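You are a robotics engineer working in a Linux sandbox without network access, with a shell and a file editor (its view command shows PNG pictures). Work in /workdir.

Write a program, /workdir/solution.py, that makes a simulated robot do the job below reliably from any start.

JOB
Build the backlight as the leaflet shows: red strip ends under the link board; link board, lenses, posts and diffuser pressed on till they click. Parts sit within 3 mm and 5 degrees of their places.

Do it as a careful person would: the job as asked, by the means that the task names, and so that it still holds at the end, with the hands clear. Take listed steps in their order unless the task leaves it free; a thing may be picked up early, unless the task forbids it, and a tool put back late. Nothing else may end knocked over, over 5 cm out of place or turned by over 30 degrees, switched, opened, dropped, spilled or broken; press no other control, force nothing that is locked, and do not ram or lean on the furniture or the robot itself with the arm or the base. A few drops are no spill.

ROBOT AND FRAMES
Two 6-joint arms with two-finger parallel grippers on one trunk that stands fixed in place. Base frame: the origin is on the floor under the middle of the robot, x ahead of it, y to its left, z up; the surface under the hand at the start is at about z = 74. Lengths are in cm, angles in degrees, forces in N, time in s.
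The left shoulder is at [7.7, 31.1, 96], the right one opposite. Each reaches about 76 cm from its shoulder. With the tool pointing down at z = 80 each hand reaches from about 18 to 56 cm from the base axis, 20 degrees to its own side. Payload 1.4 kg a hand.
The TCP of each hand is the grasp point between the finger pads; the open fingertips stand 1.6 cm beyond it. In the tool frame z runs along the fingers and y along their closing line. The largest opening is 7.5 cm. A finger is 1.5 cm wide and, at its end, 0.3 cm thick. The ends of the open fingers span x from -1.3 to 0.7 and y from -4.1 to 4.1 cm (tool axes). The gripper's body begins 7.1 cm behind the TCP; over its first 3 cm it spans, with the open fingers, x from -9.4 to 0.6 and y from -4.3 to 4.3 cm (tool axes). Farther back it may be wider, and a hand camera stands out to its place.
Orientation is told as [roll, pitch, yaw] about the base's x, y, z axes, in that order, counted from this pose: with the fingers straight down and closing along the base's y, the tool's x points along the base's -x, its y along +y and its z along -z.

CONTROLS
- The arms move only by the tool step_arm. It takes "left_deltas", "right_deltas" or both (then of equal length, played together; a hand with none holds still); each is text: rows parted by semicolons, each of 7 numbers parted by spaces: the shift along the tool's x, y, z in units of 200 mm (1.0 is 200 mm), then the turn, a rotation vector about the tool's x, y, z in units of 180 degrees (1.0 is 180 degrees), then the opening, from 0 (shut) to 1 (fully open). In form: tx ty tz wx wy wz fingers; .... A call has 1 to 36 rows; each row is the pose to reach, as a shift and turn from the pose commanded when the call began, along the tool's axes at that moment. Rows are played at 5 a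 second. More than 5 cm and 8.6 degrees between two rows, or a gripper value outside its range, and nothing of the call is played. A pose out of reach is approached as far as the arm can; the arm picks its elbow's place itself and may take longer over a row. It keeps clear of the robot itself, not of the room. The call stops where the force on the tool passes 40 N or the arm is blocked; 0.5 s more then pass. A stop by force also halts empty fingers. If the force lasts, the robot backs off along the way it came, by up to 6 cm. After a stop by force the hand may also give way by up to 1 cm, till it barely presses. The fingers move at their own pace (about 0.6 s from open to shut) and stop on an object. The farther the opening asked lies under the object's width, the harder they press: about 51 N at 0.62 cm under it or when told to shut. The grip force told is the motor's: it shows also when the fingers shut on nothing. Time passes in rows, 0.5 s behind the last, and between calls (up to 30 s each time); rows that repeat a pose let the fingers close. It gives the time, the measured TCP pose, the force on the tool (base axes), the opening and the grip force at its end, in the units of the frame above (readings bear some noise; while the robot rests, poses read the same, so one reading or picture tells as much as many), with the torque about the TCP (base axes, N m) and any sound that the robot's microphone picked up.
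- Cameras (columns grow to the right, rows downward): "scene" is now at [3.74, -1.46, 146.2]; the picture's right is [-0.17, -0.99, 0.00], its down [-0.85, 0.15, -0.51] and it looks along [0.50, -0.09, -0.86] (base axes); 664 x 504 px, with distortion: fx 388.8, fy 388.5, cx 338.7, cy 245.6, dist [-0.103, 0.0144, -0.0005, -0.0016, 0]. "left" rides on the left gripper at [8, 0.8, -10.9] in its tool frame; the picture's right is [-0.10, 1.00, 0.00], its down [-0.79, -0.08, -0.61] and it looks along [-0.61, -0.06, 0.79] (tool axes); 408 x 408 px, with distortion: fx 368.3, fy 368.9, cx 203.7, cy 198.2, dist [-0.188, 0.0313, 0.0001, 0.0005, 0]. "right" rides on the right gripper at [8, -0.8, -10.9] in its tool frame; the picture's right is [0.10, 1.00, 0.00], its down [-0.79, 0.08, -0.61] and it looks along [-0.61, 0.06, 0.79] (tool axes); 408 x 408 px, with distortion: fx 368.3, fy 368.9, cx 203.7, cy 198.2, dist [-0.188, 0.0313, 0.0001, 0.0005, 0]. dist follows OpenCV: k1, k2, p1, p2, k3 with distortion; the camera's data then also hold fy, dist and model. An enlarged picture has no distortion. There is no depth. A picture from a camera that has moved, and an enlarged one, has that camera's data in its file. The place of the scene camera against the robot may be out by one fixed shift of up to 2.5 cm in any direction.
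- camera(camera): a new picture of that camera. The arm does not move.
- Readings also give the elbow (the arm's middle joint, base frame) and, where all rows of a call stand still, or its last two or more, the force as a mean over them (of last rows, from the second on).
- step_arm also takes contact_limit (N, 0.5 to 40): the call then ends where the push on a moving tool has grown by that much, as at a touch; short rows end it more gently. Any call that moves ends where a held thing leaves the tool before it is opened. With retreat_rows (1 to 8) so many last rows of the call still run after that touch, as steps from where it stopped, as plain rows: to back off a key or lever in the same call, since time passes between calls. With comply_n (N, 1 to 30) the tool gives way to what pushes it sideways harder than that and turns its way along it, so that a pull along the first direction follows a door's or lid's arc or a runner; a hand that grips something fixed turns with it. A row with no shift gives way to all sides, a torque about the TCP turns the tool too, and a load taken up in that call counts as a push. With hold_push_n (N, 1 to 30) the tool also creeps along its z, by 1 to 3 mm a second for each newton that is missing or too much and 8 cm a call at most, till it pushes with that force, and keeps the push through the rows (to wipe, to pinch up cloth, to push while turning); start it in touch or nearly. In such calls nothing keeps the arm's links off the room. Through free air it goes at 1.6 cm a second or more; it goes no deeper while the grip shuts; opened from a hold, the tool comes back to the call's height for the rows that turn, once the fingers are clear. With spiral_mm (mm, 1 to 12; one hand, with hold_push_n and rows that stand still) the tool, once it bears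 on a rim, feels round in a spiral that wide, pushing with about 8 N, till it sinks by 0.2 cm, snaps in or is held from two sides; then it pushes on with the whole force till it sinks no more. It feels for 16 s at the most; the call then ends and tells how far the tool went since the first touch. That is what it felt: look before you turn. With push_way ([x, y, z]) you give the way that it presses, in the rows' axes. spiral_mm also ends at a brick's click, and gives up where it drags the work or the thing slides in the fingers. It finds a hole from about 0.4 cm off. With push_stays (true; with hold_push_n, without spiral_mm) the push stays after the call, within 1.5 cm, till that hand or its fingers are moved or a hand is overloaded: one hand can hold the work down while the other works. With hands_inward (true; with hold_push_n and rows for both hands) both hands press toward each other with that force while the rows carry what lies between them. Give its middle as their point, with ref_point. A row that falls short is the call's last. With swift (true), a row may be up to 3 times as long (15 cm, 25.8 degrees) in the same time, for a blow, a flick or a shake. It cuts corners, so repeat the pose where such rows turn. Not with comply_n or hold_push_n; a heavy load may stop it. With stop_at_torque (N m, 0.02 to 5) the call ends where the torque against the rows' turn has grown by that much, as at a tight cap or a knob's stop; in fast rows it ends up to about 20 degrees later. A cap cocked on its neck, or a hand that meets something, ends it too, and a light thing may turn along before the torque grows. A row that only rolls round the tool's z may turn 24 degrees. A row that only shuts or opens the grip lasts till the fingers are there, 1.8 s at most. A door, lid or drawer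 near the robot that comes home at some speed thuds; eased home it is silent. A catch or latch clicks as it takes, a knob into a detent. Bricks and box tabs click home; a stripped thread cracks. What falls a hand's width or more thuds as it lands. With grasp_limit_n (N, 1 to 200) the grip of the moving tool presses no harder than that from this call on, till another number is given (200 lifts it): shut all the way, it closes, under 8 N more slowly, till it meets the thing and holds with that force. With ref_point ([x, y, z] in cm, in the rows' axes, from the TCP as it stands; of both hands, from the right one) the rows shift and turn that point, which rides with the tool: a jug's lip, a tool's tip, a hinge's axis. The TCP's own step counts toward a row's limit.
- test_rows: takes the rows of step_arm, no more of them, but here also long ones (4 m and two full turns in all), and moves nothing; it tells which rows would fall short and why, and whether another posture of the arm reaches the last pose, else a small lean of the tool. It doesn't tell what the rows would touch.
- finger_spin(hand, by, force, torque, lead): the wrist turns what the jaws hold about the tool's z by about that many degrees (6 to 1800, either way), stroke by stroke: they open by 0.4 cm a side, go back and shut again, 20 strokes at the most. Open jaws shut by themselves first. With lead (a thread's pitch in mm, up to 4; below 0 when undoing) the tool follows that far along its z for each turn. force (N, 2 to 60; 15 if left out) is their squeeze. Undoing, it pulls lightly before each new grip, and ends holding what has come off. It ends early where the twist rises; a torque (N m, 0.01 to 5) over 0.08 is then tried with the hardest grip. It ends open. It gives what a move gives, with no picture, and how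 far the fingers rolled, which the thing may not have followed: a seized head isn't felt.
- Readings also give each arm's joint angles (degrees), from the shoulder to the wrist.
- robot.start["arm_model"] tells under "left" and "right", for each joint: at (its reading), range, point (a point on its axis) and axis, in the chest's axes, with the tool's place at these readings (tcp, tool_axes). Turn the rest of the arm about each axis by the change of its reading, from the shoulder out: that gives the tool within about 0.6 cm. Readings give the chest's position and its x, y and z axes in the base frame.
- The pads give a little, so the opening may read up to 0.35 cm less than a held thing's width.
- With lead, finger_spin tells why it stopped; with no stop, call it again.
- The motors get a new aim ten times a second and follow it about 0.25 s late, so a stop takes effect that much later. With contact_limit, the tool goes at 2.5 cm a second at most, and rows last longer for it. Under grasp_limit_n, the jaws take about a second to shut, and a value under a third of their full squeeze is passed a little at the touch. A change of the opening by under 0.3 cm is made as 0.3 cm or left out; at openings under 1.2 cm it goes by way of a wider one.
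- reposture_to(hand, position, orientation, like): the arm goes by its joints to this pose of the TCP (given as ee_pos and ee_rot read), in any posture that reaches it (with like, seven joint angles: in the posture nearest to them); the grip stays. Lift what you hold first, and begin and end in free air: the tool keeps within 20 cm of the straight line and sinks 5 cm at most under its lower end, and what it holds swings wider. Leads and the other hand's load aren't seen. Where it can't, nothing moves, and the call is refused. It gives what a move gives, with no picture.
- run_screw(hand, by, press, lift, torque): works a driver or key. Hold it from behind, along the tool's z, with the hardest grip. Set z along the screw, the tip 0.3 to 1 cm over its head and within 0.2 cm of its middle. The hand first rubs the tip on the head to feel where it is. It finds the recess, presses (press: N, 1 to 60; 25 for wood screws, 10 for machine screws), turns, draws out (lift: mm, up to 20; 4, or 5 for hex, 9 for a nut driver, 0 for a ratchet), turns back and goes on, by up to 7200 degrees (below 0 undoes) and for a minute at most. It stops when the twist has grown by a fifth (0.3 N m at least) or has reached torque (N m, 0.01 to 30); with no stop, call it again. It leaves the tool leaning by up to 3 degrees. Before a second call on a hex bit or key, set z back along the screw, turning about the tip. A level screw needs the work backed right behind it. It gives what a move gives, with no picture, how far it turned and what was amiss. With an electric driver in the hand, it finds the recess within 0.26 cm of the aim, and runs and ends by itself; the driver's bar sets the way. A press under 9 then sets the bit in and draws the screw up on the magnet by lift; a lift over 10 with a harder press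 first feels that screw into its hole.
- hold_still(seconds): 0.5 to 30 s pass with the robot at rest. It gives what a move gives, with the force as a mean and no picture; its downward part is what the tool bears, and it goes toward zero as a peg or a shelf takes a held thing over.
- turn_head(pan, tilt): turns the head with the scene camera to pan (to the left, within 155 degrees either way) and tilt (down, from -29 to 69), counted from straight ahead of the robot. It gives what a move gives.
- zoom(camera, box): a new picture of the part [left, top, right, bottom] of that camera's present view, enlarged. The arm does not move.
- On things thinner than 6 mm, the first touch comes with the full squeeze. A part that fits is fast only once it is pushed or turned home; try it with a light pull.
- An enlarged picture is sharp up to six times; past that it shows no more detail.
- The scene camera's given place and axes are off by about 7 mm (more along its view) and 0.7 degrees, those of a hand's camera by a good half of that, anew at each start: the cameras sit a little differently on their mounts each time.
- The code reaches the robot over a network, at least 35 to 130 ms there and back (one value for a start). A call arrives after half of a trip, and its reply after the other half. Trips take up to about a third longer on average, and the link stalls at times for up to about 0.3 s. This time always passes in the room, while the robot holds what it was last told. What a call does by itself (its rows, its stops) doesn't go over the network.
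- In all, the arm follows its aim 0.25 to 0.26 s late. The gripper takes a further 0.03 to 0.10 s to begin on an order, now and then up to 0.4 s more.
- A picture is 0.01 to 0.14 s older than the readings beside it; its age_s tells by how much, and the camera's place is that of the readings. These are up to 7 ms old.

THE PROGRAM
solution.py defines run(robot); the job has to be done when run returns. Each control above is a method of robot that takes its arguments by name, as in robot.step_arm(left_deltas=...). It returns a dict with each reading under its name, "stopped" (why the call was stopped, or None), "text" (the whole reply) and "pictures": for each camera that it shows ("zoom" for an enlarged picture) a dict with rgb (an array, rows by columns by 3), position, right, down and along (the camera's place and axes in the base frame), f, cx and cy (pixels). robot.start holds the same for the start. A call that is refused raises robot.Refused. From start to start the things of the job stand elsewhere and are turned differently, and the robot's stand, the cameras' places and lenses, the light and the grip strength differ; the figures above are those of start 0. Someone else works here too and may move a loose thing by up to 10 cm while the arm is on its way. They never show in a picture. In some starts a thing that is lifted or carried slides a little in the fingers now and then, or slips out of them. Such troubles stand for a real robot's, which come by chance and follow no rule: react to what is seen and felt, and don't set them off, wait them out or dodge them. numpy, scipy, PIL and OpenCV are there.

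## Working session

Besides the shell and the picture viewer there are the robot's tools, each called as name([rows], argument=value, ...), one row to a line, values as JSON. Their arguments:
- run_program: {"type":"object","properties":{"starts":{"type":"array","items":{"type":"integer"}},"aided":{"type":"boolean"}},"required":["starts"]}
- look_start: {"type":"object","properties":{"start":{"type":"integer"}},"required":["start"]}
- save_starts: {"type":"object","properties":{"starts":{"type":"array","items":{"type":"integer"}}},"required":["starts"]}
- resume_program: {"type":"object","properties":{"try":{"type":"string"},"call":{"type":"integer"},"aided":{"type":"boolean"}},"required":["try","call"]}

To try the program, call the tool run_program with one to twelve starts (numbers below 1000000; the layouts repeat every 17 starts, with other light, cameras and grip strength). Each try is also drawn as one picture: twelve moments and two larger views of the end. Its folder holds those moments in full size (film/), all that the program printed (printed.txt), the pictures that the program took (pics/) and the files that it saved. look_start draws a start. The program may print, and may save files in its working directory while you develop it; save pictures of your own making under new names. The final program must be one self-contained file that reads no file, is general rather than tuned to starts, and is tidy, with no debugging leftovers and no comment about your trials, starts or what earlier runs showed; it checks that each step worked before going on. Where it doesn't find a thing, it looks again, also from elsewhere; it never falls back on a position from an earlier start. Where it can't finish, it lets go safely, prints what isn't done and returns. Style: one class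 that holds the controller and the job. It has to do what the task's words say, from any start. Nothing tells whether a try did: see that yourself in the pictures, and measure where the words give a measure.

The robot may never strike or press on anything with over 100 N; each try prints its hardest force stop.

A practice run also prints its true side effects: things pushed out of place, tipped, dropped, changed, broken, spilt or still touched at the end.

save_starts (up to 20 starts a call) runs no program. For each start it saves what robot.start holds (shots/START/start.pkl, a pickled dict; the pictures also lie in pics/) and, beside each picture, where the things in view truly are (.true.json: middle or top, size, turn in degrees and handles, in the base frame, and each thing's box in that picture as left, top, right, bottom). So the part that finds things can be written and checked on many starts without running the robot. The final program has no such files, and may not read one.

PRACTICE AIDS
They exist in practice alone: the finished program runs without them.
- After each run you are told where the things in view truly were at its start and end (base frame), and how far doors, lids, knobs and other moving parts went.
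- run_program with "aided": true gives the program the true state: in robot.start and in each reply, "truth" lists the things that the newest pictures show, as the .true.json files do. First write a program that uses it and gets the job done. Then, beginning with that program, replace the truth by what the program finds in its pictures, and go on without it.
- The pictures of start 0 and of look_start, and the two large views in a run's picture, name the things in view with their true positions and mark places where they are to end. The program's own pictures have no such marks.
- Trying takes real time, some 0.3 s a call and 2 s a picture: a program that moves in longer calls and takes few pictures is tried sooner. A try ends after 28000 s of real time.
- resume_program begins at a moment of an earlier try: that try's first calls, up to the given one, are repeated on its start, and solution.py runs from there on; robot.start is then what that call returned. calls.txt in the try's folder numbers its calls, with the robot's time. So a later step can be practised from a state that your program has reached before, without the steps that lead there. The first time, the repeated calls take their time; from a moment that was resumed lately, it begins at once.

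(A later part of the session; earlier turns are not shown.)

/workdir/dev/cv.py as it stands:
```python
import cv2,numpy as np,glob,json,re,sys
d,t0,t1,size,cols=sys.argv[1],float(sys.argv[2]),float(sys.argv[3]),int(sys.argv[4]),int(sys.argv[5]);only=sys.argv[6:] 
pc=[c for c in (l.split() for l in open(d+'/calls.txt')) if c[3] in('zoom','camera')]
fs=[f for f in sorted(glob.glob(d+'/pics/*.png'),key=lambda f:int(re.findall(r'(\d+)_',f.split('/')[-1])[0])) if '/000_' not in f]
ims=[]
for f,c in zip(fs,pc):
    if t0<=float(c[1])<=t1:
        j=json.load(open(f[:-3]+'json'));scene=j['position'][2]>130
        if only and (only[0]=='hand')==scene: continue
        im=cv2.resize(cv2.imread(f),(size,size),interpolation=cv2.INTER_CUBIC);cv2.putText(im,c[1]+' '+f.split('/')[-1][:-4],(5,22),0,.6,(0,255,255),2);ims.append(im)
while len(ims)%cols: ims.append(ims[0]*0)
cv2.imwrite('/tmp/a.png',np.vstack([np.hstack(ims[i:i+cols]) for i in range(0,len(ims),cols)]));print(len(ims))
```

View /tmp/a.png

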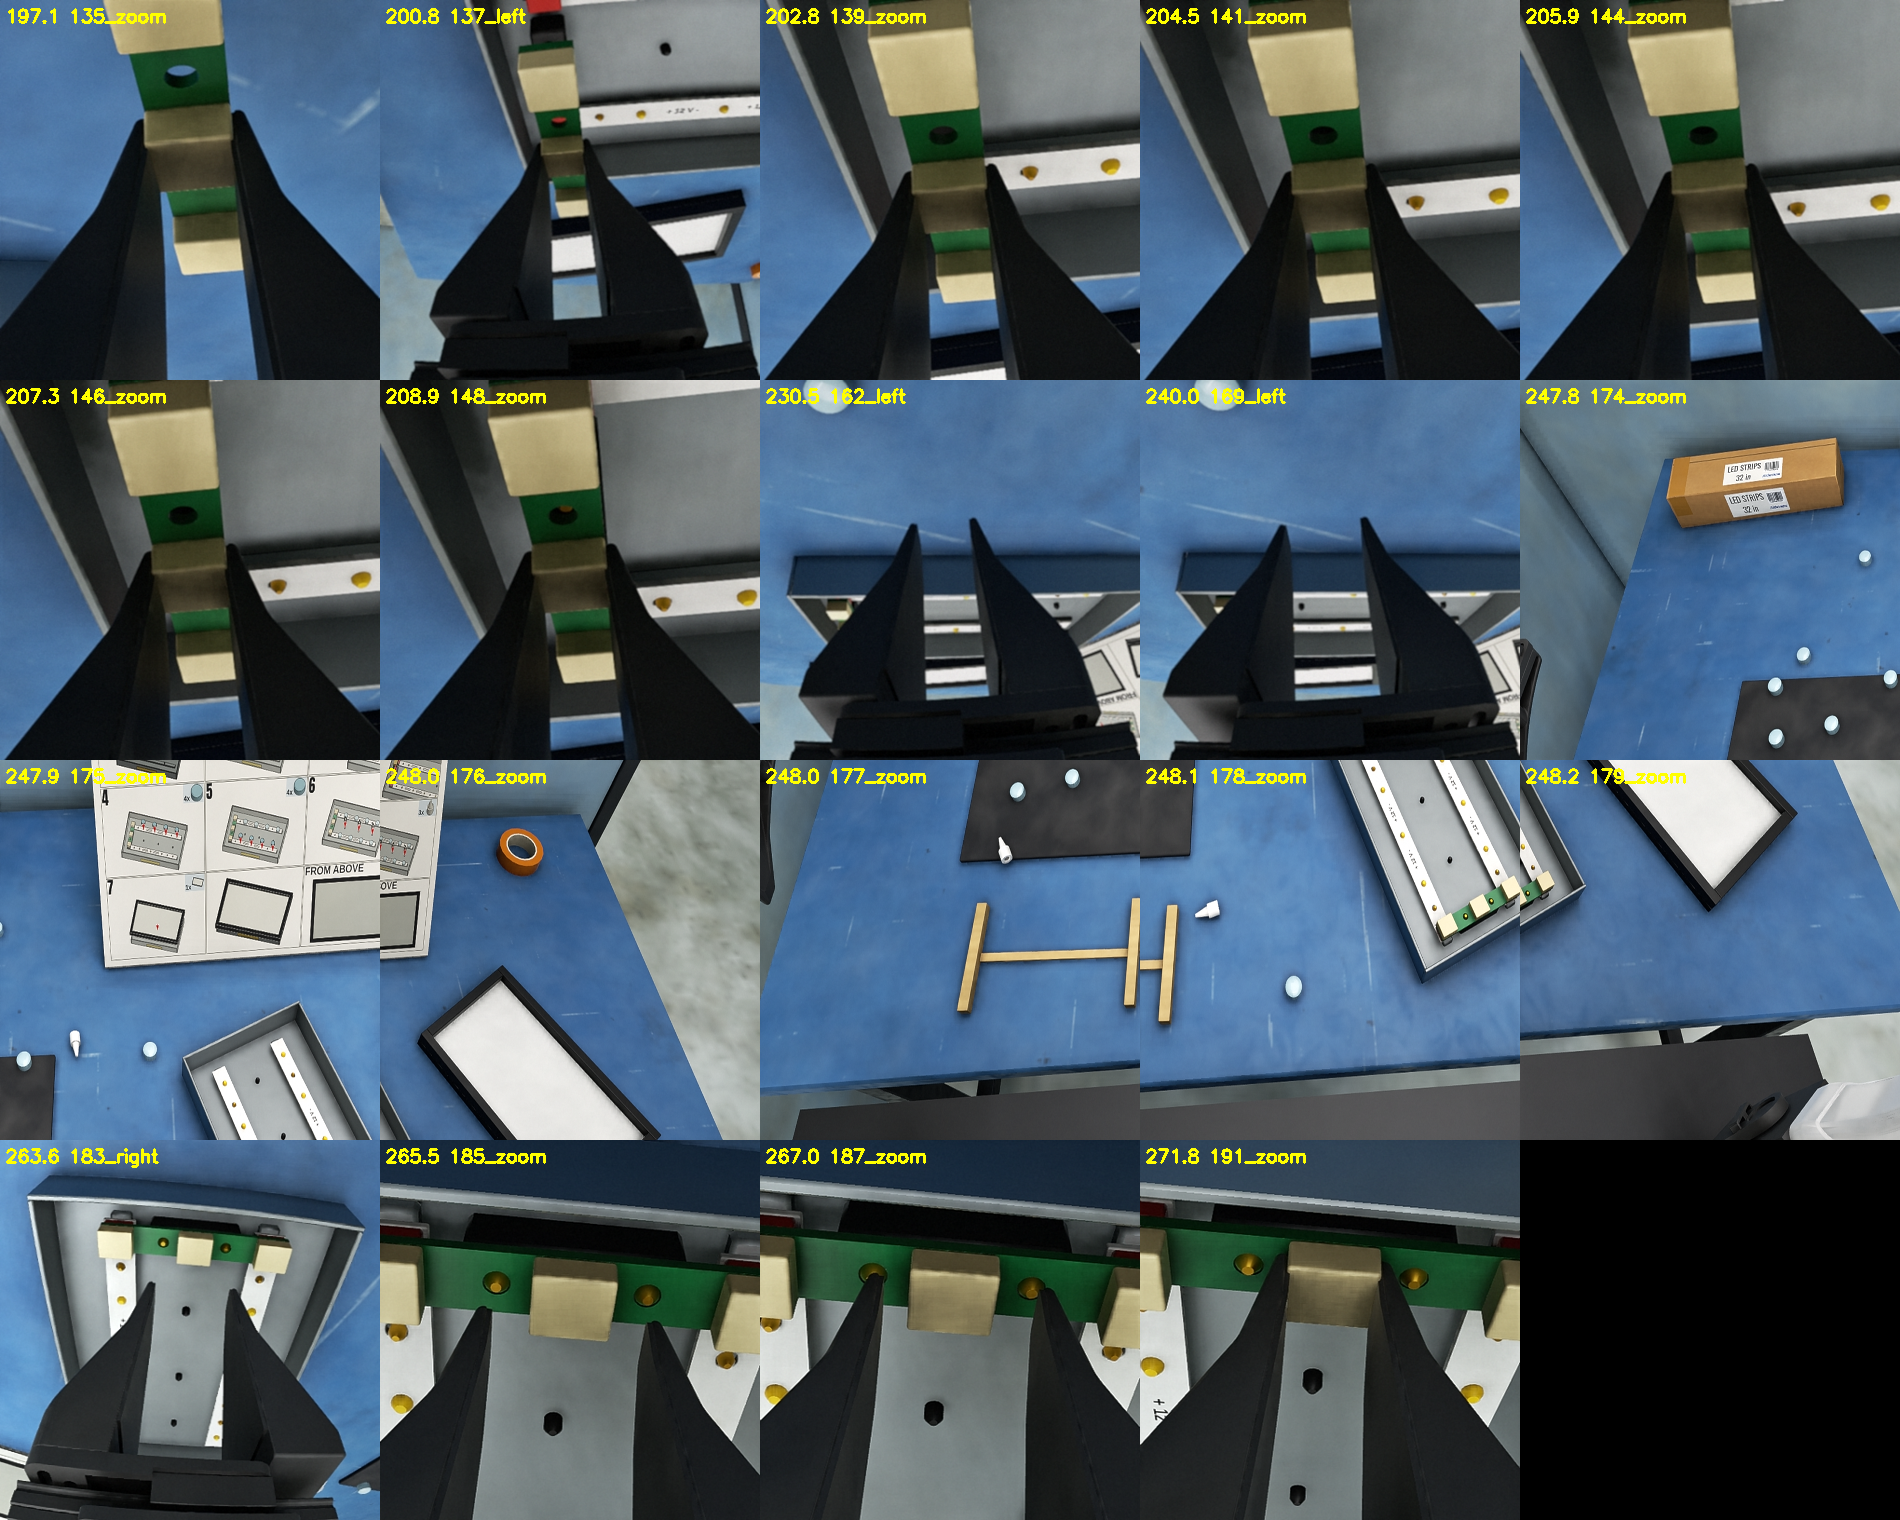

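```bash
cd /workdir; python3 dev/cv.py runs/038_start140 70 150 380 5; cp /tmp/a.png /tmp/b.png
```

```text
30
```

View /tmp/b.png

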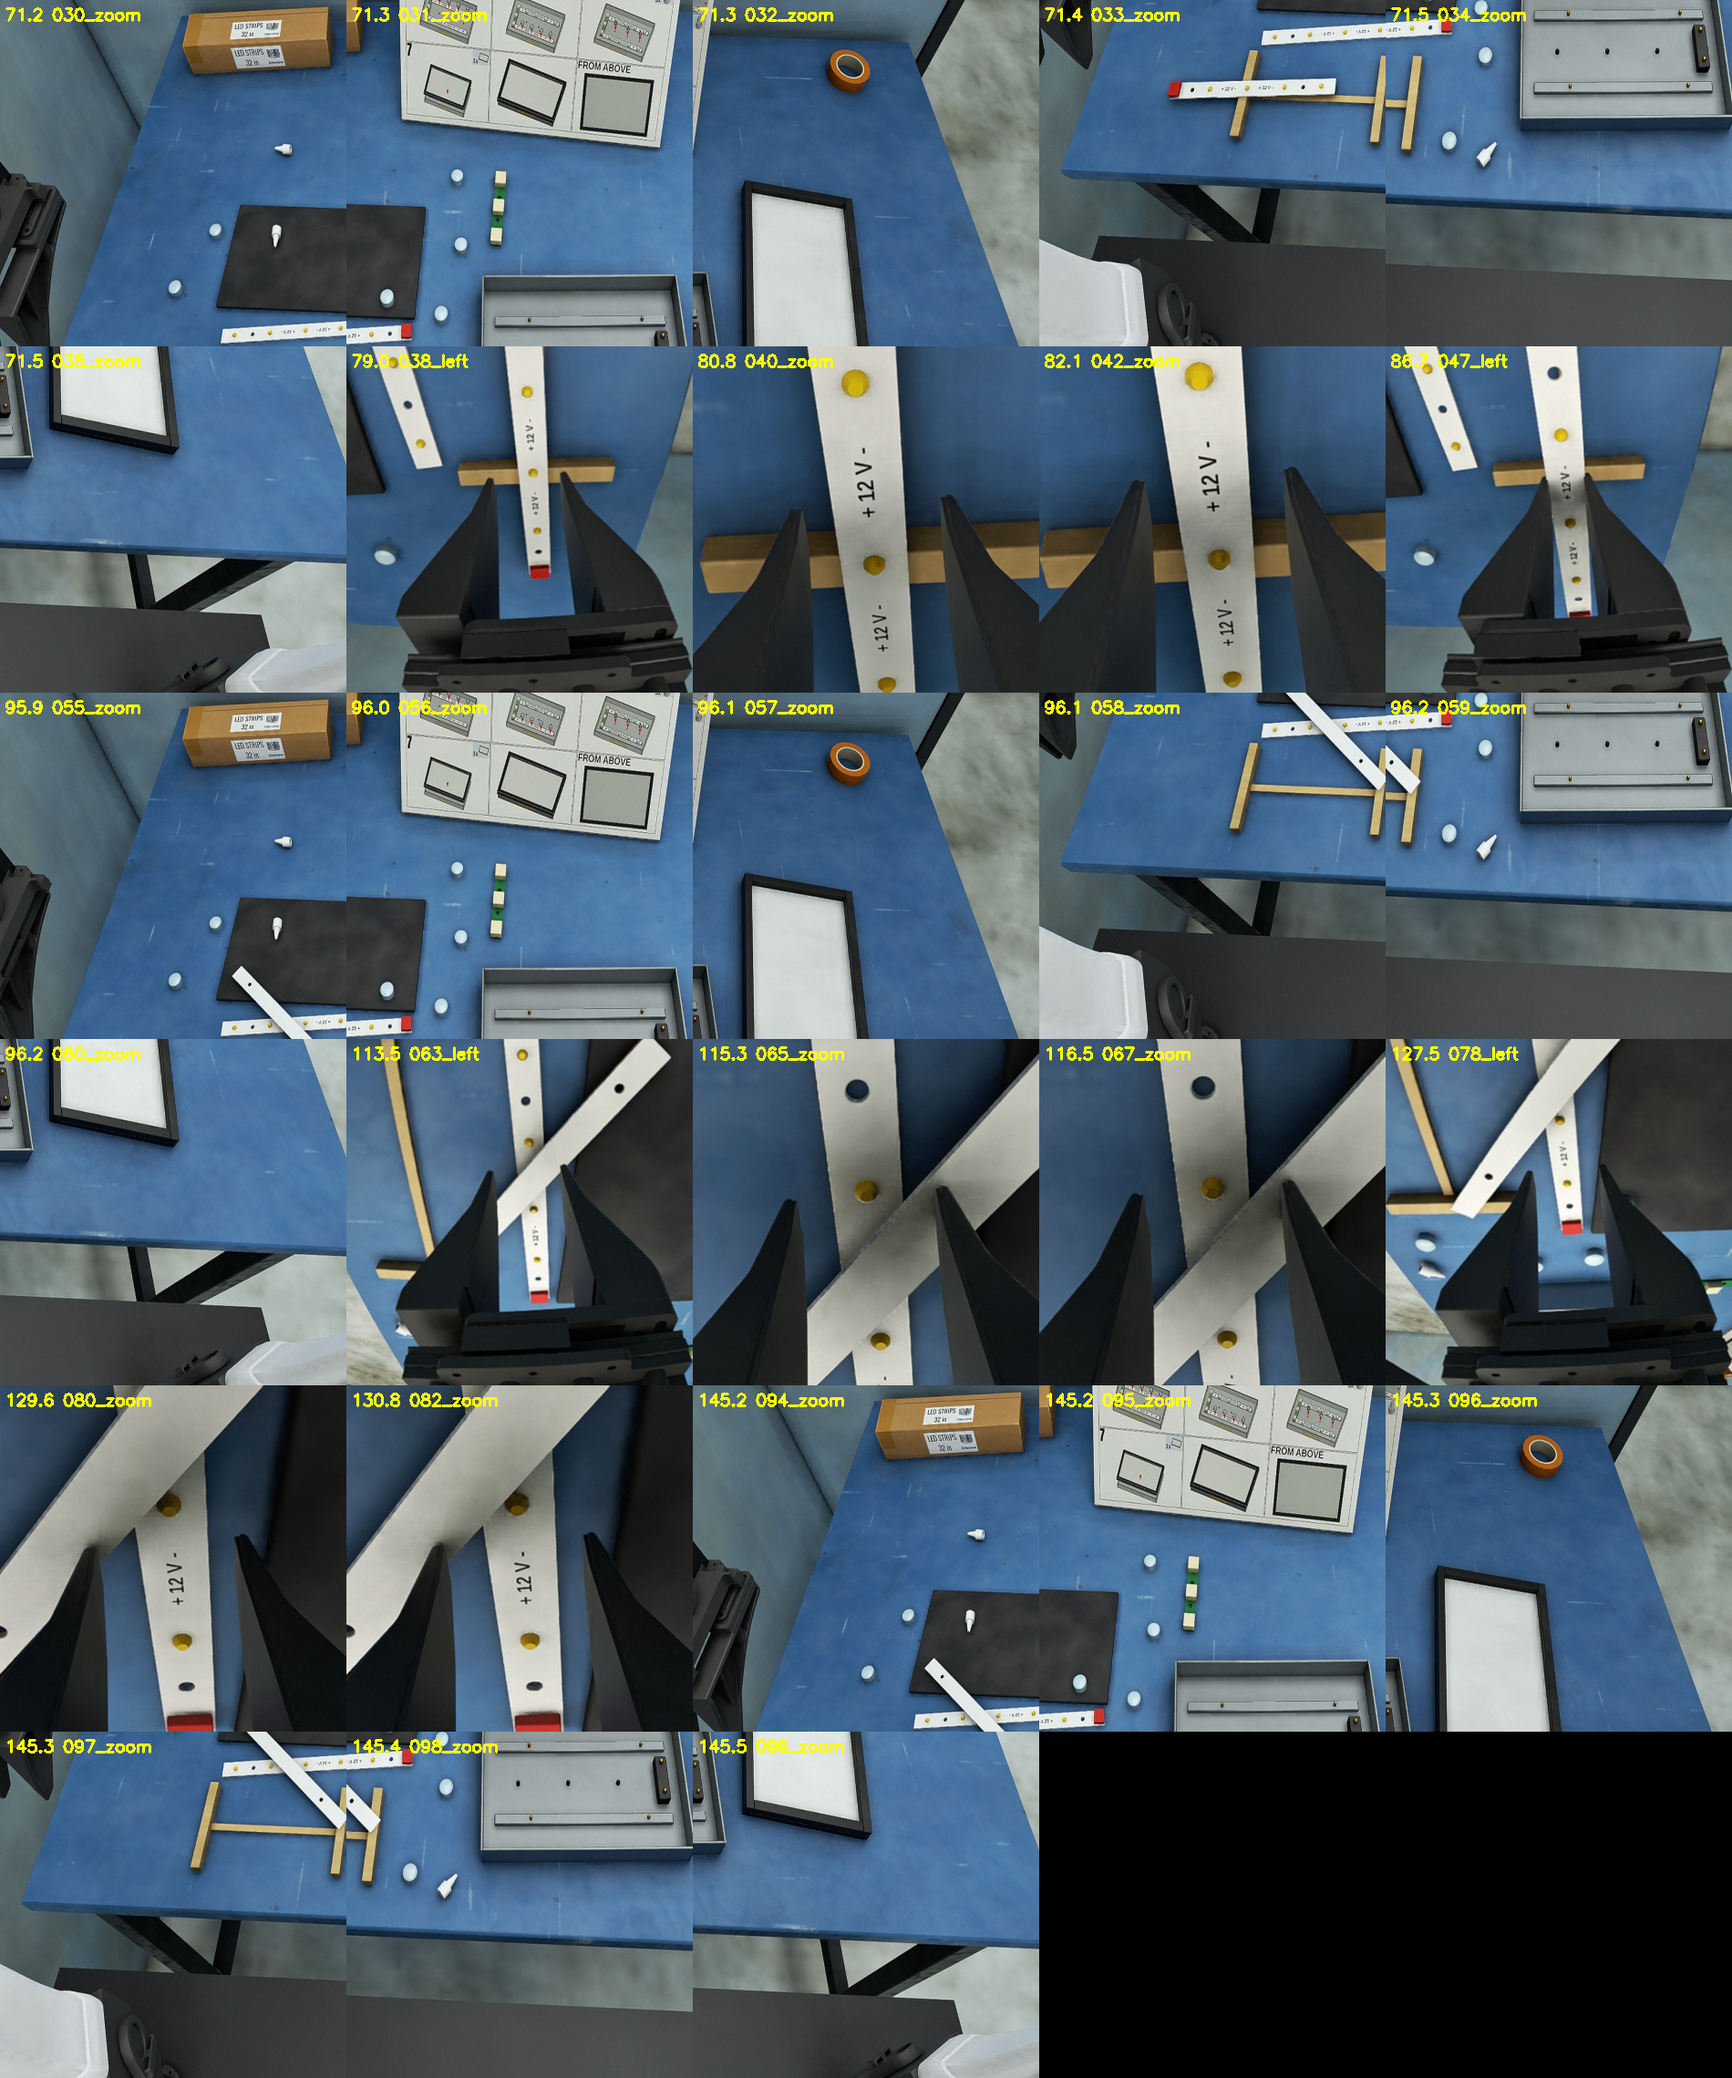

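```bash
cd /workdir; cat src/p4_find.py src/p5_plan.py
```

```text
    # ------------------------------------------------------------ finding things

    def loose(self, *kinds):
        return [thing for thing in self.things(*kinds) if thing.parent is None]

    def missing(self, kind):
        return COUNT[kind] - len(self.things(kind))

    def within(self, kind, point):
        """Whether a point lies over the pan or over the loose diffuser."""
        return any((abs(carry(inverse(self.where(thing)), point)[:2]) < (14, 9)).all() for thing in self.loose(kind))

    def heights(self, *but):
        """A map of how high things stand on the table."""
        heights = self.ground.copy()
        for thing in self.things():
            if thing not in but and thing.parent not in self.arms.values():
                stamp(heights, SHAPES[thing.kind], self.where(thing))
        return heights

    def lens_of(self, picture):
        return self.where(picture.camera) @ picture.turned

    def spot(self, plan, pixels, height):
        """The points at a height that pixels of a plan show."""
        camera = self.lens_of(plan)
        rays = np.insert((pixels - plan.centre) / plan.focal, 2, 1, axis=-1) @ camera[:3, :3].T
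        return camera[:3, 3] + rays * (height - camera[2, 3]) / rays[..., 2:]

    def table_spots(self, plan):
        return self.spot(plan, np.dstack(np.meshgrid(*map(np.arange, plan.size))), TABLE)

    def covered(self, plan, things, swell=0.0, shapes=()):
        """The pixels of a plan that some things, or other shapes, cover."""
        mask, view = np.zeros(plan.size[::-1], np.uint8), inverse(self.lens_of(plan))
        for body, where in [*shapes, *((SHAPES[thing.kind], self.where(thing)) for thing in things)]:
            paint(mask, plan, body, view @ where, swell / plan.cell)
        return mask > 0

    def plan_of(self, pictures, camera, low, high, cell):
        plan = from_above(pictures, self.where(camera), low, high, cell)
        plan.camera = camera
        plan.seen &= ~self.covered(plan, (), 0.1, self.robot_shapes(camera))
        return plan

    def rests(self, plan, kind, pixel, anchor, axes, heights):
        """Guesses at a part, turned about like this, whose anchor point shows at a pixel: kind, pose and spread."""
        body, level = SHAPES[kind], TABLE + 0.5
        for _ in range(2):
            start = pose(self.spot(plan, pixel, level) - axes @ anchor, axes)
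            level = carry(settle(body, start, heights), anchor)[2]
        poses = []
        nudges = [(0.3 * way, 0) for way in (0 * X, X, -X, Y, -Y)] + [(0, -4), (0, 3)] * (kind == "strip")
        for shift, balance in nudges:
            where = settle(body, shifted(start, shift), heights, balance)
            where = shifted(where, self.spot(plan, pixel, carry(where, anchor)[2]) - carry(where, anchor))
            if all(abs(carry(where, body.corners) - carry(other, body.corners))[:, 2].max() > 0.15 for other in poses):
                poses.append(where)
        reach = np.maximum(abs((body.corners - body.middle) @ axes.T).max(axis=0), 0.9)
        for where in poses:
            slant = np.ptp(body.corners @ (where[2, :3] - axes[2]))
            play = (0.03 if level < TABLE + 0.9 else 0.08) if slant < 0.15 else 0.3 if len(poses) > 1 else 0.08
            aside = 0.3 + 0.2 * max(slant - 0.5, 0)
            angles = np.degrees([*(0.6 * play / reach[1::-1]), aside / reach.max()])
            yield kind, where, np.r_[aside, aside, play, angles]

    def posit(self, plan, guess):
        """Enters a guess among the things. The pan is never entered twice: it is moved, with all that sits in it."""
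        kind, where, spread = guess
        thing = self.pan if kind == "pan" and self.pan else self.new_thing(kind, where, spread)
        self.reattach(thing, None, where, spread)
        self.tie(thing, plan.camera)
        return thing

    def adopt(self, plan, guesses, least, enough=0.9):
        """Matches guesses with a plan, and keeps the best if that much of its outline is found."""
        best = None
        for guess in guesses:
            thing = self.posit(plan, guess)
            fit = self.compare(plan, thing)
            if thing is not self.pan:
                self.forget(thing)
            merit = fit.share - 0.004 * fit.surprise if fit and fit.count >= 24 else 0
            merit -= 0.14 * (guess[0] == "lens" and abs(guess[1][2, 2]) < 0.5)    # a lens seldom lies on its side
            self.log("guess", guess[0], guess[1][:3, 3], angle(guess[1][:3, 2], Z), merit)
            if merit > least:
                best, least = guess, merit
            if merit > enough:
                break
        if best is None:
            return None
        thing = self.posit(plan, best)
        self.observe(plan, thing, least=0)
        return thing

    def large_guesses(self, plan, kind, pixel, yaw):
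        height = PATTERNS[kind][0]
        if kind in ("pan", "mat", "rack"):
            place = self.spot(plan, pixel, TABLE + height) - height * Z
            for turn in (yaw, yaw + 180) if kind == "pan" else (yaw,):
                yield kind, pose(place, spin(turn * Z)), np.array([0.6, 0.6, 0.02, 0.08, 0.08, 2])
            return
        heights = self.heights(*self.loose("lens", "post"))
        for roll in (0, 90, -90, 180) if kind == "board" else (0,):
            yield from self.rests(plan, kind, pixel, height * Z, spin(yaw * Z) @ spin(roll * Y), heights)

    def find_large(self, plan, kind):
        """Looks for one more thing of a kind by its pattern of colours."""
        known = self.loose(kind) + [seat.thing for seat in self.seats if seat.thing]
        free = plan.seen & (table_top(plan)[1] if kind == "pan" else ~self.covered(plan, known, 0.2))
        masks = {name: mask & free for name, mask in colours(plan.rgb).items()}
        masks["wood"] = cv2.morphologyEx(np.uint8(masks["wood"]), cv2.MORPH_TOPHAT, disc(2.5 / plan.cell))    # bars
        for score, pixel, yaw in pattern_peaks(masks, plan.seen, plan.cell, PATTERNS[kind][1], 4, 6):
            self.log("peak", kind, score)
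            if score > 0.2:
                guesses = self.large_guesses(plan, kind, pixel, yaw)
                thing = self.adopt(plan, guesses, 0.55 if kind == "rack" else 0.6, 0.9 + (kind == "pan"))
                if thing:
                    return thing
        return None

    def small_guesses(self, plan, blot, heights):
        """Ways in which a lens or a post may lie at a pale blot, the likeliest first."""
        sizes, ways = np.linalg.eigh(np.cov(blot.T))
        yaw = heading(ways[:, 1] * (1, -1))
        posts = [("post", yaw, 90), ("post", yaw + 180, 90), ("post", 0, 0)]
        if self.within("diffuser", self.spot(plan, blot.mean(axis=0), TABLE + 1.5)):    # it can only have fallen there
            posts = [("post", yaw + turn, 90) for turn in (0, 180, 25, 205, -25, 155)]
        lenses = [("lens", 0, 0), ("lens", 0, 180), ("lens", yaw + 90, 90), ("lens", yaw - 90, 90)]
        for kind, turn, tilt in lenses + posts if sizes[1] < 1.9 * sizes[0] else posts + lenses:
            if self.missing(kind) > -2 and any(seat.kind == kind and not seat.thing for seat in self.seats):
                axes = spin(turn * Z) @ spin(tilt * Y)
                yield from self.rests(plan, kind, blot.mean(axis=0), SHAPES[kind].middle, axes, heights)

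    def pale_spots(self, plan):
        """The pixels of a plan that may show a lens or a post which is not on the list."""
        red, _, blue = cv2.split(cv2.GaussianBlur(plan.rgb, (0, 0), 0.08 / plan.cell))
        free = plan.seen & ~self.covered(plan, self.things("board", "lens", "post") + self.loose("strip"), 0.2)
        square, bright = np.ones((int(2.6 / plan.cell) | 1,) * 2, np.uint8), free & (red > 115)
        pale = cv2.morphologyEx(red, cv2.MORPH_TOPHAT, square) > 45
        strips, sheet = (self.covered(plan, self.things(kind), 0.2) for kind in ("strip", "diffuser"))
        floor = self.covered(plan, (), 0, [(PAN_MOUTH, self.where(self.pan))]) & free & ~strips
        if floor.any():
            pale[floor] = blue[floor] > 1.13 * np.percentile(blue[floor], 65)
        for white in (strips & bright, sheet & bright):    # on a white part a lens shows by its tint
            if white.any():
                tint = blue[white] / red[white]
                pale[white] = tint > 1.09 * np.median(tint)
        if self.oriented and self.missing("post") > 0:    # and a post by its shade
            sheet = self.covered(plan, (), 0, [(SHEET, self.where(thing)) for thing in self.loose("diffuser")])
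            pale |= sheet & (cv2.morphologyEx(red, cv2.MORPH_BLACKHAT, square) > 14)
        pale &= bright & colours(plan.rgb)["plain"] & ~height_at(self.beyond, self.table_spots(plan))
        pale = cv2.morphologyEx(pale.astype(np.uint8), cv2.MORPH_OPEN, disc(0.3 / plan.cell))
        return cv2.morphologyEx(pale, cv2.MORPH_CLOSE, disc(1 / plan.cell))

    def find_small(self, plan):
        """Looks for lenses and posts among the pale blots of a plan."""
        pale, scale = self.pale_spots(plan), 1 / plan.cell
        heights = self.heights(*self.things("lens", "post"))
        heights = cv2.morphologyEx(heights, cv2.MORPH_OPEN, np.ones((5, 5), np.uint8))
        for _ in range(25):
            _, density, _, peak = cv2.minMaxLoc(cv2.GaussianBlur(pale.astype(np.float32), (0, 0), 0.5 * scale))
            if density < 0.55:
                break
            near = cv2.circle(np.zeros_like(pale), peak, int(2 * scale), 1, -1) & pale
            labels = cv2.connectedComponents(near)[1]
            blot = np.argwhere(labels == labels[peak[::-1]] if labels[peak[::-1]] else near)[:, ::-1]
            self.log("blot", density, len(blot) / scale ** 2)
            guesses = self.small_guesses(plan, blot, heights) if len(blot) < 8 * scale ** 2 else ()
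            thing = self.adopt(plan, guesses, 0.66)
            pale[self.covered(plan, [thing] if thing else (), 0.2)] = 0
            cv2.circle(pale, peak, int(0.9 * scale), 0, -1)

    def chart(self, plan):
        """Maps the bare table, what lies beyond it, and the tall things behind the parts."""
        blue, table = table_top(plan)
        other = plan.seen & ~blue & ~self.covered(plan, self.things(), 0.5, [(PAN_MOUTH, self.where(self.pan))])
        other = cv2.morphologyEx(other.astype(np.uint8), cv2.MORPH_OPEN, disc(2.5 / plan.cell))
        other = cv2.morphologyEx(other, cv2.MORPH_CLOSE, np.ones((int(4 / plan.cell) | 1,) * 2, np.uint8)) > 0
        spots = self.table_spots(plan)
        tall = other & ((spots[..., 0] > 52) | (spots[..., 1] > 46))
        floor = cv2.dilate(np.uint8(colours(plan.rgb)["light"] & plan.seen & ~table), disc(1 / plan.cell)) > 0
        cells = np.dstack([*(MAP_CORNER[:, None, None] + CELL * np.indices(MAP_SIZE)), np.full(MAP_SIZE, TABLE)])
        pixels = np.clip(project(plan, carry(inverse(self.lens_of(plan)), cells)), 0, plan.size - 1).astype(int)
        self.bare, self.beyond, tall = (mask[pixels[..., 1], pixels[..., 0]]
                                        for mask in (table & ~other, tall | floor | (spots[..., 0] > FARTHEST), tall))
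        self.ground = np.float32(TABLE + 20 * tall)

    def overview(self):
        """A plan of the whole table from the scene camera, with the hands out of the way."""
        self.park_both()
        tiles = [prepare(self.call("zoom", camera="scene", box=tile)["pictures"]["zoom"]) for tile in TILES]
        self.head = self.head or self.new_thing("camera", tiles[0].told, [1.2] * 3 + [0.5] * 3)
        return self.plan_of(tiles, self.head, (14, -78), (84, 66), 0.1)

    def find_pan(self, plan):
        """Makes sure of the pan's place. Tells whether it is new."""
        if self.pan and self.observe(plan, self.pan, (0.05, 0.05, 0, 0, 0, 0.2), least=0.72) is not False:
            return False
        before = self.pan.local if self.pan else None
        pan = self.find_large(plan, "pan")
        if not pan and before is None:
            raise RuntimeError("the pan is not in view")
        if not pan:
            self.posit(plan, ("pan", before, (0.3, 0.3, 0.02, 0.08, 0.08, 1)))
        self.pan = pan or self.pan
        return before is None or norm(twist_to(self.pan.local, before)[:2]) > 0.3

    def survey(self):
        """Brings the list of things in line with what the scene camera shows. Tells whether the pan has moved."""
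        plan = self.overview()
        moved = self.find_pan(plan)
        for thing in self.loose():
            if thing is not self.pan and self.observe(plan, thing, least=0.8) is False:
                self.forget(thing)
        for kind in ("mat", "rack", "diffuser", "strip", "board"):
            while self.missing(kind) and self.find_large(plan, kind):
                pass
        if not self.holder():
            self.chart(plan)
        self.find_small(plan)
        self.up_to_date = True
        return moved

    def viewpoint(self, arm, target, turn):
        """The easiest tool pose, rolled by a turn, from which a hand's camera looks at a point."""
        tools, costs, outward = [], [], spin(heading(target - shoulder(arm.hand)) * Z)
        for lean, side, distance in itertools.product(range(-30, 41, 10), (-20, 0, 20), (23, 28, 34)):
            axes = outward @ spin(-lean * Y) @ spin(side * X) @ spin(turn * Z) @ DOWN
            tools.append(pose(target - axes @ (distance * SIGHT + arm.mount[:3, 3]), axes))
            costs.append(distance / 4 + (angle(axes @ SIGHT, -Z) / 25) ** 2)
        tools, points = np.array(tools), hand_points(FULL_OPENING)
        costs += self.effort(arm, tools)
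        costs[(overreach(tools, points, 2) > 0) | (clearance(self.ground, tools, points) < 7)] = np.inf
        return tools[costs.argmin()] if np.isfinite(costs.min()) else None

    def rummage(self, arm, picture, target):
        """Looks for parts that are not on the list in a picture of a hand's camera."""
        plan = self.plan_of([picture], arm.camera, target[:2] - 16, target[:2] + 16, 0.07)
        for kind in ("rack", "diffuser", "strip", "board"):
            if self.missing(kind):
                self.find_large(plan, kind)
        self.find_small(plan)

    def peer(self, target, turn, thing=None):
        """Looks at a spot with the nearer hand's camera; a thing that is said to lie there is found anew."""
        arm = self.arms["left" if target[1] > 0 else "right"]
        tool = self.viewpoint(arm, target, turn)
        if tool is not None:
            arm.opening = FULL_OPENING
            self.go(arm, tool)
            picture = self.snap(arm)
            if thing:
                self.forget(thing)
            self.take_in(picture)
            self.rummage(arm, picture, target)

    def search(self, kind):
        """Looks over the table with the hands' cameras for a part that the scene camera does not show."""
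        spots = [self.where(thing)[:3, 3] for thing in self.things("rack") * (kind == "strip") + [self.pan]]
        spots += [np.array([x, y, TABLE]) for x in (24, 42, 58) for y in (-45, -25, -5, 15, 35)]
        for target, turn in itertools.product(spots, (-70, 70)):
            if not self.loose(kind):
                self.peer(target, turn)

    def calibrate(self, arm):
        """Learns an arm's errors from views of its own fingers and of the pan. Tells whether the pan was seen."""
        seen = 0
        for turn, opening in ((-60, 7.5), (60, 2), (0, 4.5)):
            tool = self.viewpoint(arm, self.where(self.pan)[:3, 3], turn)
            if tool is not None:
                arm.opening = opening
                self.go(arm, tool)
                picture = self.snap(arm)
                for finger in range(2):
                    body, where = self.fingers(arm)[finger]
                    self.observe(picture, arm, body=body, where=where)
                if self.observe(picture, self.pan):
                    seen += 1
                    self.take_in(picture, self.pan)
        return seen > 1

    def log(self, *words):
        pass

    # ------------------------------------------------------------ planning

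    def holder(self):
        return next((arm for arm in self.arms.values() if arm.grasp), None)

    def site(self, seat):
        """Where a part belongs; a lens follows its strip."""
        frame = self.where(seat.bearer.thing) @ inverse(seat.bearer.local) if seat.bearer else self.where(self.pan)
        return frame @ seat.local

    def effort(self, arm, tools):
        return strain(arm.hand, self.true_joints(arm, tools), tools)

    def visit_costs(self, arm, tools, heights=None, points=None):
        """The cost of coming down to each tool pose: infinite where the hand can't, or would meet something."""
        costs = self.effort(arm, tools)
        index = np.flatnonzero(np.isfinite(costs))
        barred = joint_margin(self.true_joints(arm, shifted(tools[index], APPROACH * Z))) < 0.5
        near = tools[index, 0, 3] < PLATE_FRONT + 17
        low, close, above = (overreach(shifted(tools[index[near]], rise * Z), hand_points(2.5))
                             for rise in (-0.3, 1.5, APPROACH))
        costs[index[near]] += above
        barred[near] |= low + close > 0
        if heights is not None:
            overlap = -clearance(heights, tools[index], points)
            costs[index] += 30 * np.maximum(overlap - 0.05, 0)
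            barred |= overlap > 0.25
        costs[index[barred]] = np.inf
        for failed in self.setbacks:
            apart, alike = norm(tools[:, :3, 3] - failed[:3, 3]), (tools[:, :3, :3] * failed[:3, :3]).sum(axis=1)
            costs += 3 * (apart < 9) * (alike[:, 1] ** 2 > 0.9) + 3 * (apart < 2) * (alike[:, 2] > 0.98)
        return costs

    def picks(self, thing, where):
        """The grasps that the arms can reach on a part that lies like this."""
        heights = self.heights(thing)
        found, options = grasps(thing.kind, where, heights), []
        for arm in self.arms.values() if found else ():
            costs = self.visit_costs(arm, where @ np.array([grasp.hold for grasp in found]))
            options += [Record(**vars(grasp), arm=arm, thing=thing, heights=heights, effort=grasp.cost + cost,
                               failed=False) for grasp, cost in zip(found, costs) if np.isfinite(cost)]
        return options

    def candidates(self, kind):
        """The grasps on the loose parts of a kind; parts that lie in the pan come first."""
        options = {False: [], True: []}
        for thing in self.loose(kind):
            options[self.within("pan", self.where(thing)[:3, 3])] += self.picks(thing, self.where(thing))
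        return options[True] or options[False]

    def easiest_press(self, arm, tools, costs, force):
        """Adds the cost of pressing to the costs of those tool poses that may be the best, and tells which one is."""
        least = np.inf
        for k in np.argsort(costs):
            if costs[k] < least:
                costs[k] += cramp(arm.hand, tools[k], force)
                least = min(least, costs[k])
        return costs.argmin()

    def seat_plan(self, grasp, seat):
        """The cost of taking a part to its seat with a grasp, and the best of the part's turns there."""
        ways = SYMMETRY[seat.kind]
        tools = self.site(seat) @ ways @ grasp.hold
        points = np.vstack([hand_points(grasp.width + 0.5, grasp.width), SIGHT_LINE])
        costs = 1.5 * self.visit_costs(grasp.arm, tools, grasp.heights, points)
        costs += (np.maximum(angle(tools[:, :3, 2], -Z) - 30, 0) / 3) ** 2    # a steep lean spoils fine moves
        costs += 30 * (seat.kind == "board" and abs(grasp.hold[1, 3]) > 2.5)    # pressed at one end, it jams
        best = self.easiest_press(grasp.arm, tools, costs, PUSH[seat.kind])
        return costs[best], ways[best]

    def free_places(self, seat, heights):
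        """Places where a part may be left on its way to a seat, with a cost for each."""
        heights = np.where(self.bare, heights, TABLE + 20)
        edges = cv2.morphologyEx(heights, cv2.MORPH_GRADIENT, np.ones((3, 3), np.uint8)) > 0.2
        room, inland = (cv2.distanceTransform(np.uint8(mask), cv2.DIST_L2, 3) * CELL for mask in (~edges, self.bare))
        spots = MAP_CORNER + 10 * CELL * np.argwhere(self.bare[::10, ::10])
        goal = carry(self.where(self.pan), seat.local[:3, 3])
        next_hand = min(SIDE, key=lambda hand: norm(shoulder(hand) - goal))
        costs = ((norm(spots - shoulder(next_hand)[:2]) - 38) / 9) ** 2 + np.maximum(30 - spots[:, 0], 0)
        costs += 10 / np.clip(height_at(room, spots), 1, 6) if seat.kind in ROUND else 1
        costs += np.maximum(4 - height_at(inland, spots) / 2, 0)
        best = np.argsort(costs)[:800]
        places = shifted(np.tile(turns(30), (len(best), 1, 1)), np.repeat(np.c_[spots[best], 0 * best], 12, axis=0))
        places[:, 2, 3] = beds(seat.kind, places, heights)
        safe = np.isfinite(places[:, 2, 3])
        costs = np.repeat(costs[best], 12) + 5 * (places[:, 2, 3] > TABLE + 2)
        return Record(poses=places[safe], costs=costs[safe])

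    def rest_plans(self, grasp, places, limit=np.inf):
        """Ways to set a part down from a grasp, so that it stands better or lies nearer; the best first."""
        options, points = [], np.vstack([hand_points(grasp.width + 0.8), HEEL])
        for poise in poises(grasp.thing.kind, grasp.hold, grasp.width + 0.8)[:6]:
            if poise.cost > limit:
                break
            tools, rests = places.poses @ poise.tool, places.poses @ poise.rest
            best = np.argsort(places.costs + self.visit_costs(grasp.arm, tools))[:150]
            costs = self.visit_costs(grasp.arm, tools[best], grasp.heights, points)
            options += [Record(tool=tools[k], rest=rests[k], flips=poise.flips, cost=cost)
                        for k, cost in zip(best, costs + poise.cost + places.costs[best]) if np.isfinite(cost)]
        return sorted(options, key=lambda option: option.cost)

    def best_grasp(self, options, seat, by_stages=True):
        """The grasp that gets a part to a seat most easily, at once or by way of a resting place."""
        best, least, places = None, np.inf, {}
        options = sorted(options, key=lambda grasp: grasp.effort)
        for grasp in options:
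            if grasp.effort < least:
                grasp.total = grasp.effort + self.seat_plan(grasp, seat)[0]
                best, least = (grasp, grasp.total) if grasp.total < least else (best, least)
        for grasp in options if by_stages else ():
            ahead = grasp.effort + self.detour
            if ahead < least:
                key = grasp.thing.number
                places[key] = places.get(key) or self.free_places(seat, grasp.heights)
                plans = self.rest_plans(grasp, places[key], least - ahead)
                if plans and ahead + plans[0].cost < least:
                    best = grasp
                    grasp.total = least = ahead + plans[0].cost
        return best

    def best_rest(self, grasp, seat):
        """The way to set a held part down from which it gets on best, or None."""
        tried = []
        for plan in self.rest_plans(grasp, self.free_places(seat, grasp.heights)):
            if all(norm(twist_to(plan.rest, other.rest) * (1, 1, 1, 0.1, 0.1, 0.06)) > 3.5 for other in tried):
                onward = self.best_grasp(self.picks(grasp.thing, plan.rest), seat, plan.flips > 0)
                plan.total = plan.cost + (onward.total if onward else 100)
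                tried.append(plan)
            if len(tried) >= (4 if any(other.total < 100 for other in tried) else 10):
                break
        return min(tried, key=lambda plan: plan.total, default=None)

    def drag_length(self, thing, way, heights):
        """How far to slide a part along a way toward a place where it can be pinched, and the cost of going on."""
        body, where = SHAPES[thing.kind], self.where(thing)
        core = body.middle + (body.points - body.middle) * (1 - 0.6 / np.ptp(body.corners, axis=0))    # it may graze
        for length, cost in ((DRAG, 0), (0.3 * DRAG, 20), (2 * DRAG, 20)):
            path = np.array([shifted(where, way * step) for step in np.arange(length, 0, -0.4)])
            if clearance(heights, path, core).min() > 0 and height_at(self.bare, carry(path[0], body.middle)):
                efforts = [grasp.effort for grasp in self.picks(thing, path[0])]
                if efforts:
                    return min(length, DRAG), cost + min(efforts)
        return 0, np.inf

    def drag_plans(self, thing):
        """Ways to slide a part with the closed fingertips to where it can be pinched, touching nothing else."""
        body, where, points = SHAPES[thing.kind], self.where(thing), hand_points(0)
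        heights, own, middle = self.heights(thing), stamp(0 * self.ground, body, where), carry(where, body.middle)
        for way in turns(15)[:, :3, 0]:
            length, onward = self.drag_length(thing, way, heights)
            rear = min(((middle - carry(where, body.corners)) @ way).max(), 5)
            stroke = np.array([pose(step * way) for step in np.arange(0, 1.2 * length, 0.3)])
            for arm in self.arms.values() if length else ():
                tools, costs = [], []
                for lean, roll, back in itertools.product(range(-30, 67, 6), range(-90, 91, 45), (1.1, 0.5, 0.1, -0.3)):
                    axes = spin(heading(middle - shoulder(arm.hand)) * Z) @ spin(-lean * Y) @ spin(roll * Z) @ DOWN
                    tip = axes @ points[(points[:24] @ axes[2]).argmin()]
                    tools.append(pose(middle - (rear + back) * way - tip, axes))
                    costs.append(onward - 8 * back)
                tools = np.array(tools)
                tools[:, 2, 3] -= np.minimum(clearance(own, tools, points), clearance(heights, tools, points) - 0.25)
                costs += self.visit_costs(arm, tools)
                costs += self.visit_costs(arm, shifted(tools, length * way), heights, points)
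                costs[clearance(own, shifted(tools, way), points) > 0.1] = np.inf
                for k in np.argsort(costs)[:np.isfinite(costs).sum()]:
                    if clearance(heights, stroke @ tools[k], points).min() > -0.25:
                        hold = inverse(where) @ tools[k]
                        yield Record(arm=arm, thing=thing, way=way, length=length, cost=costs[k], hold=hold)
                        break
```

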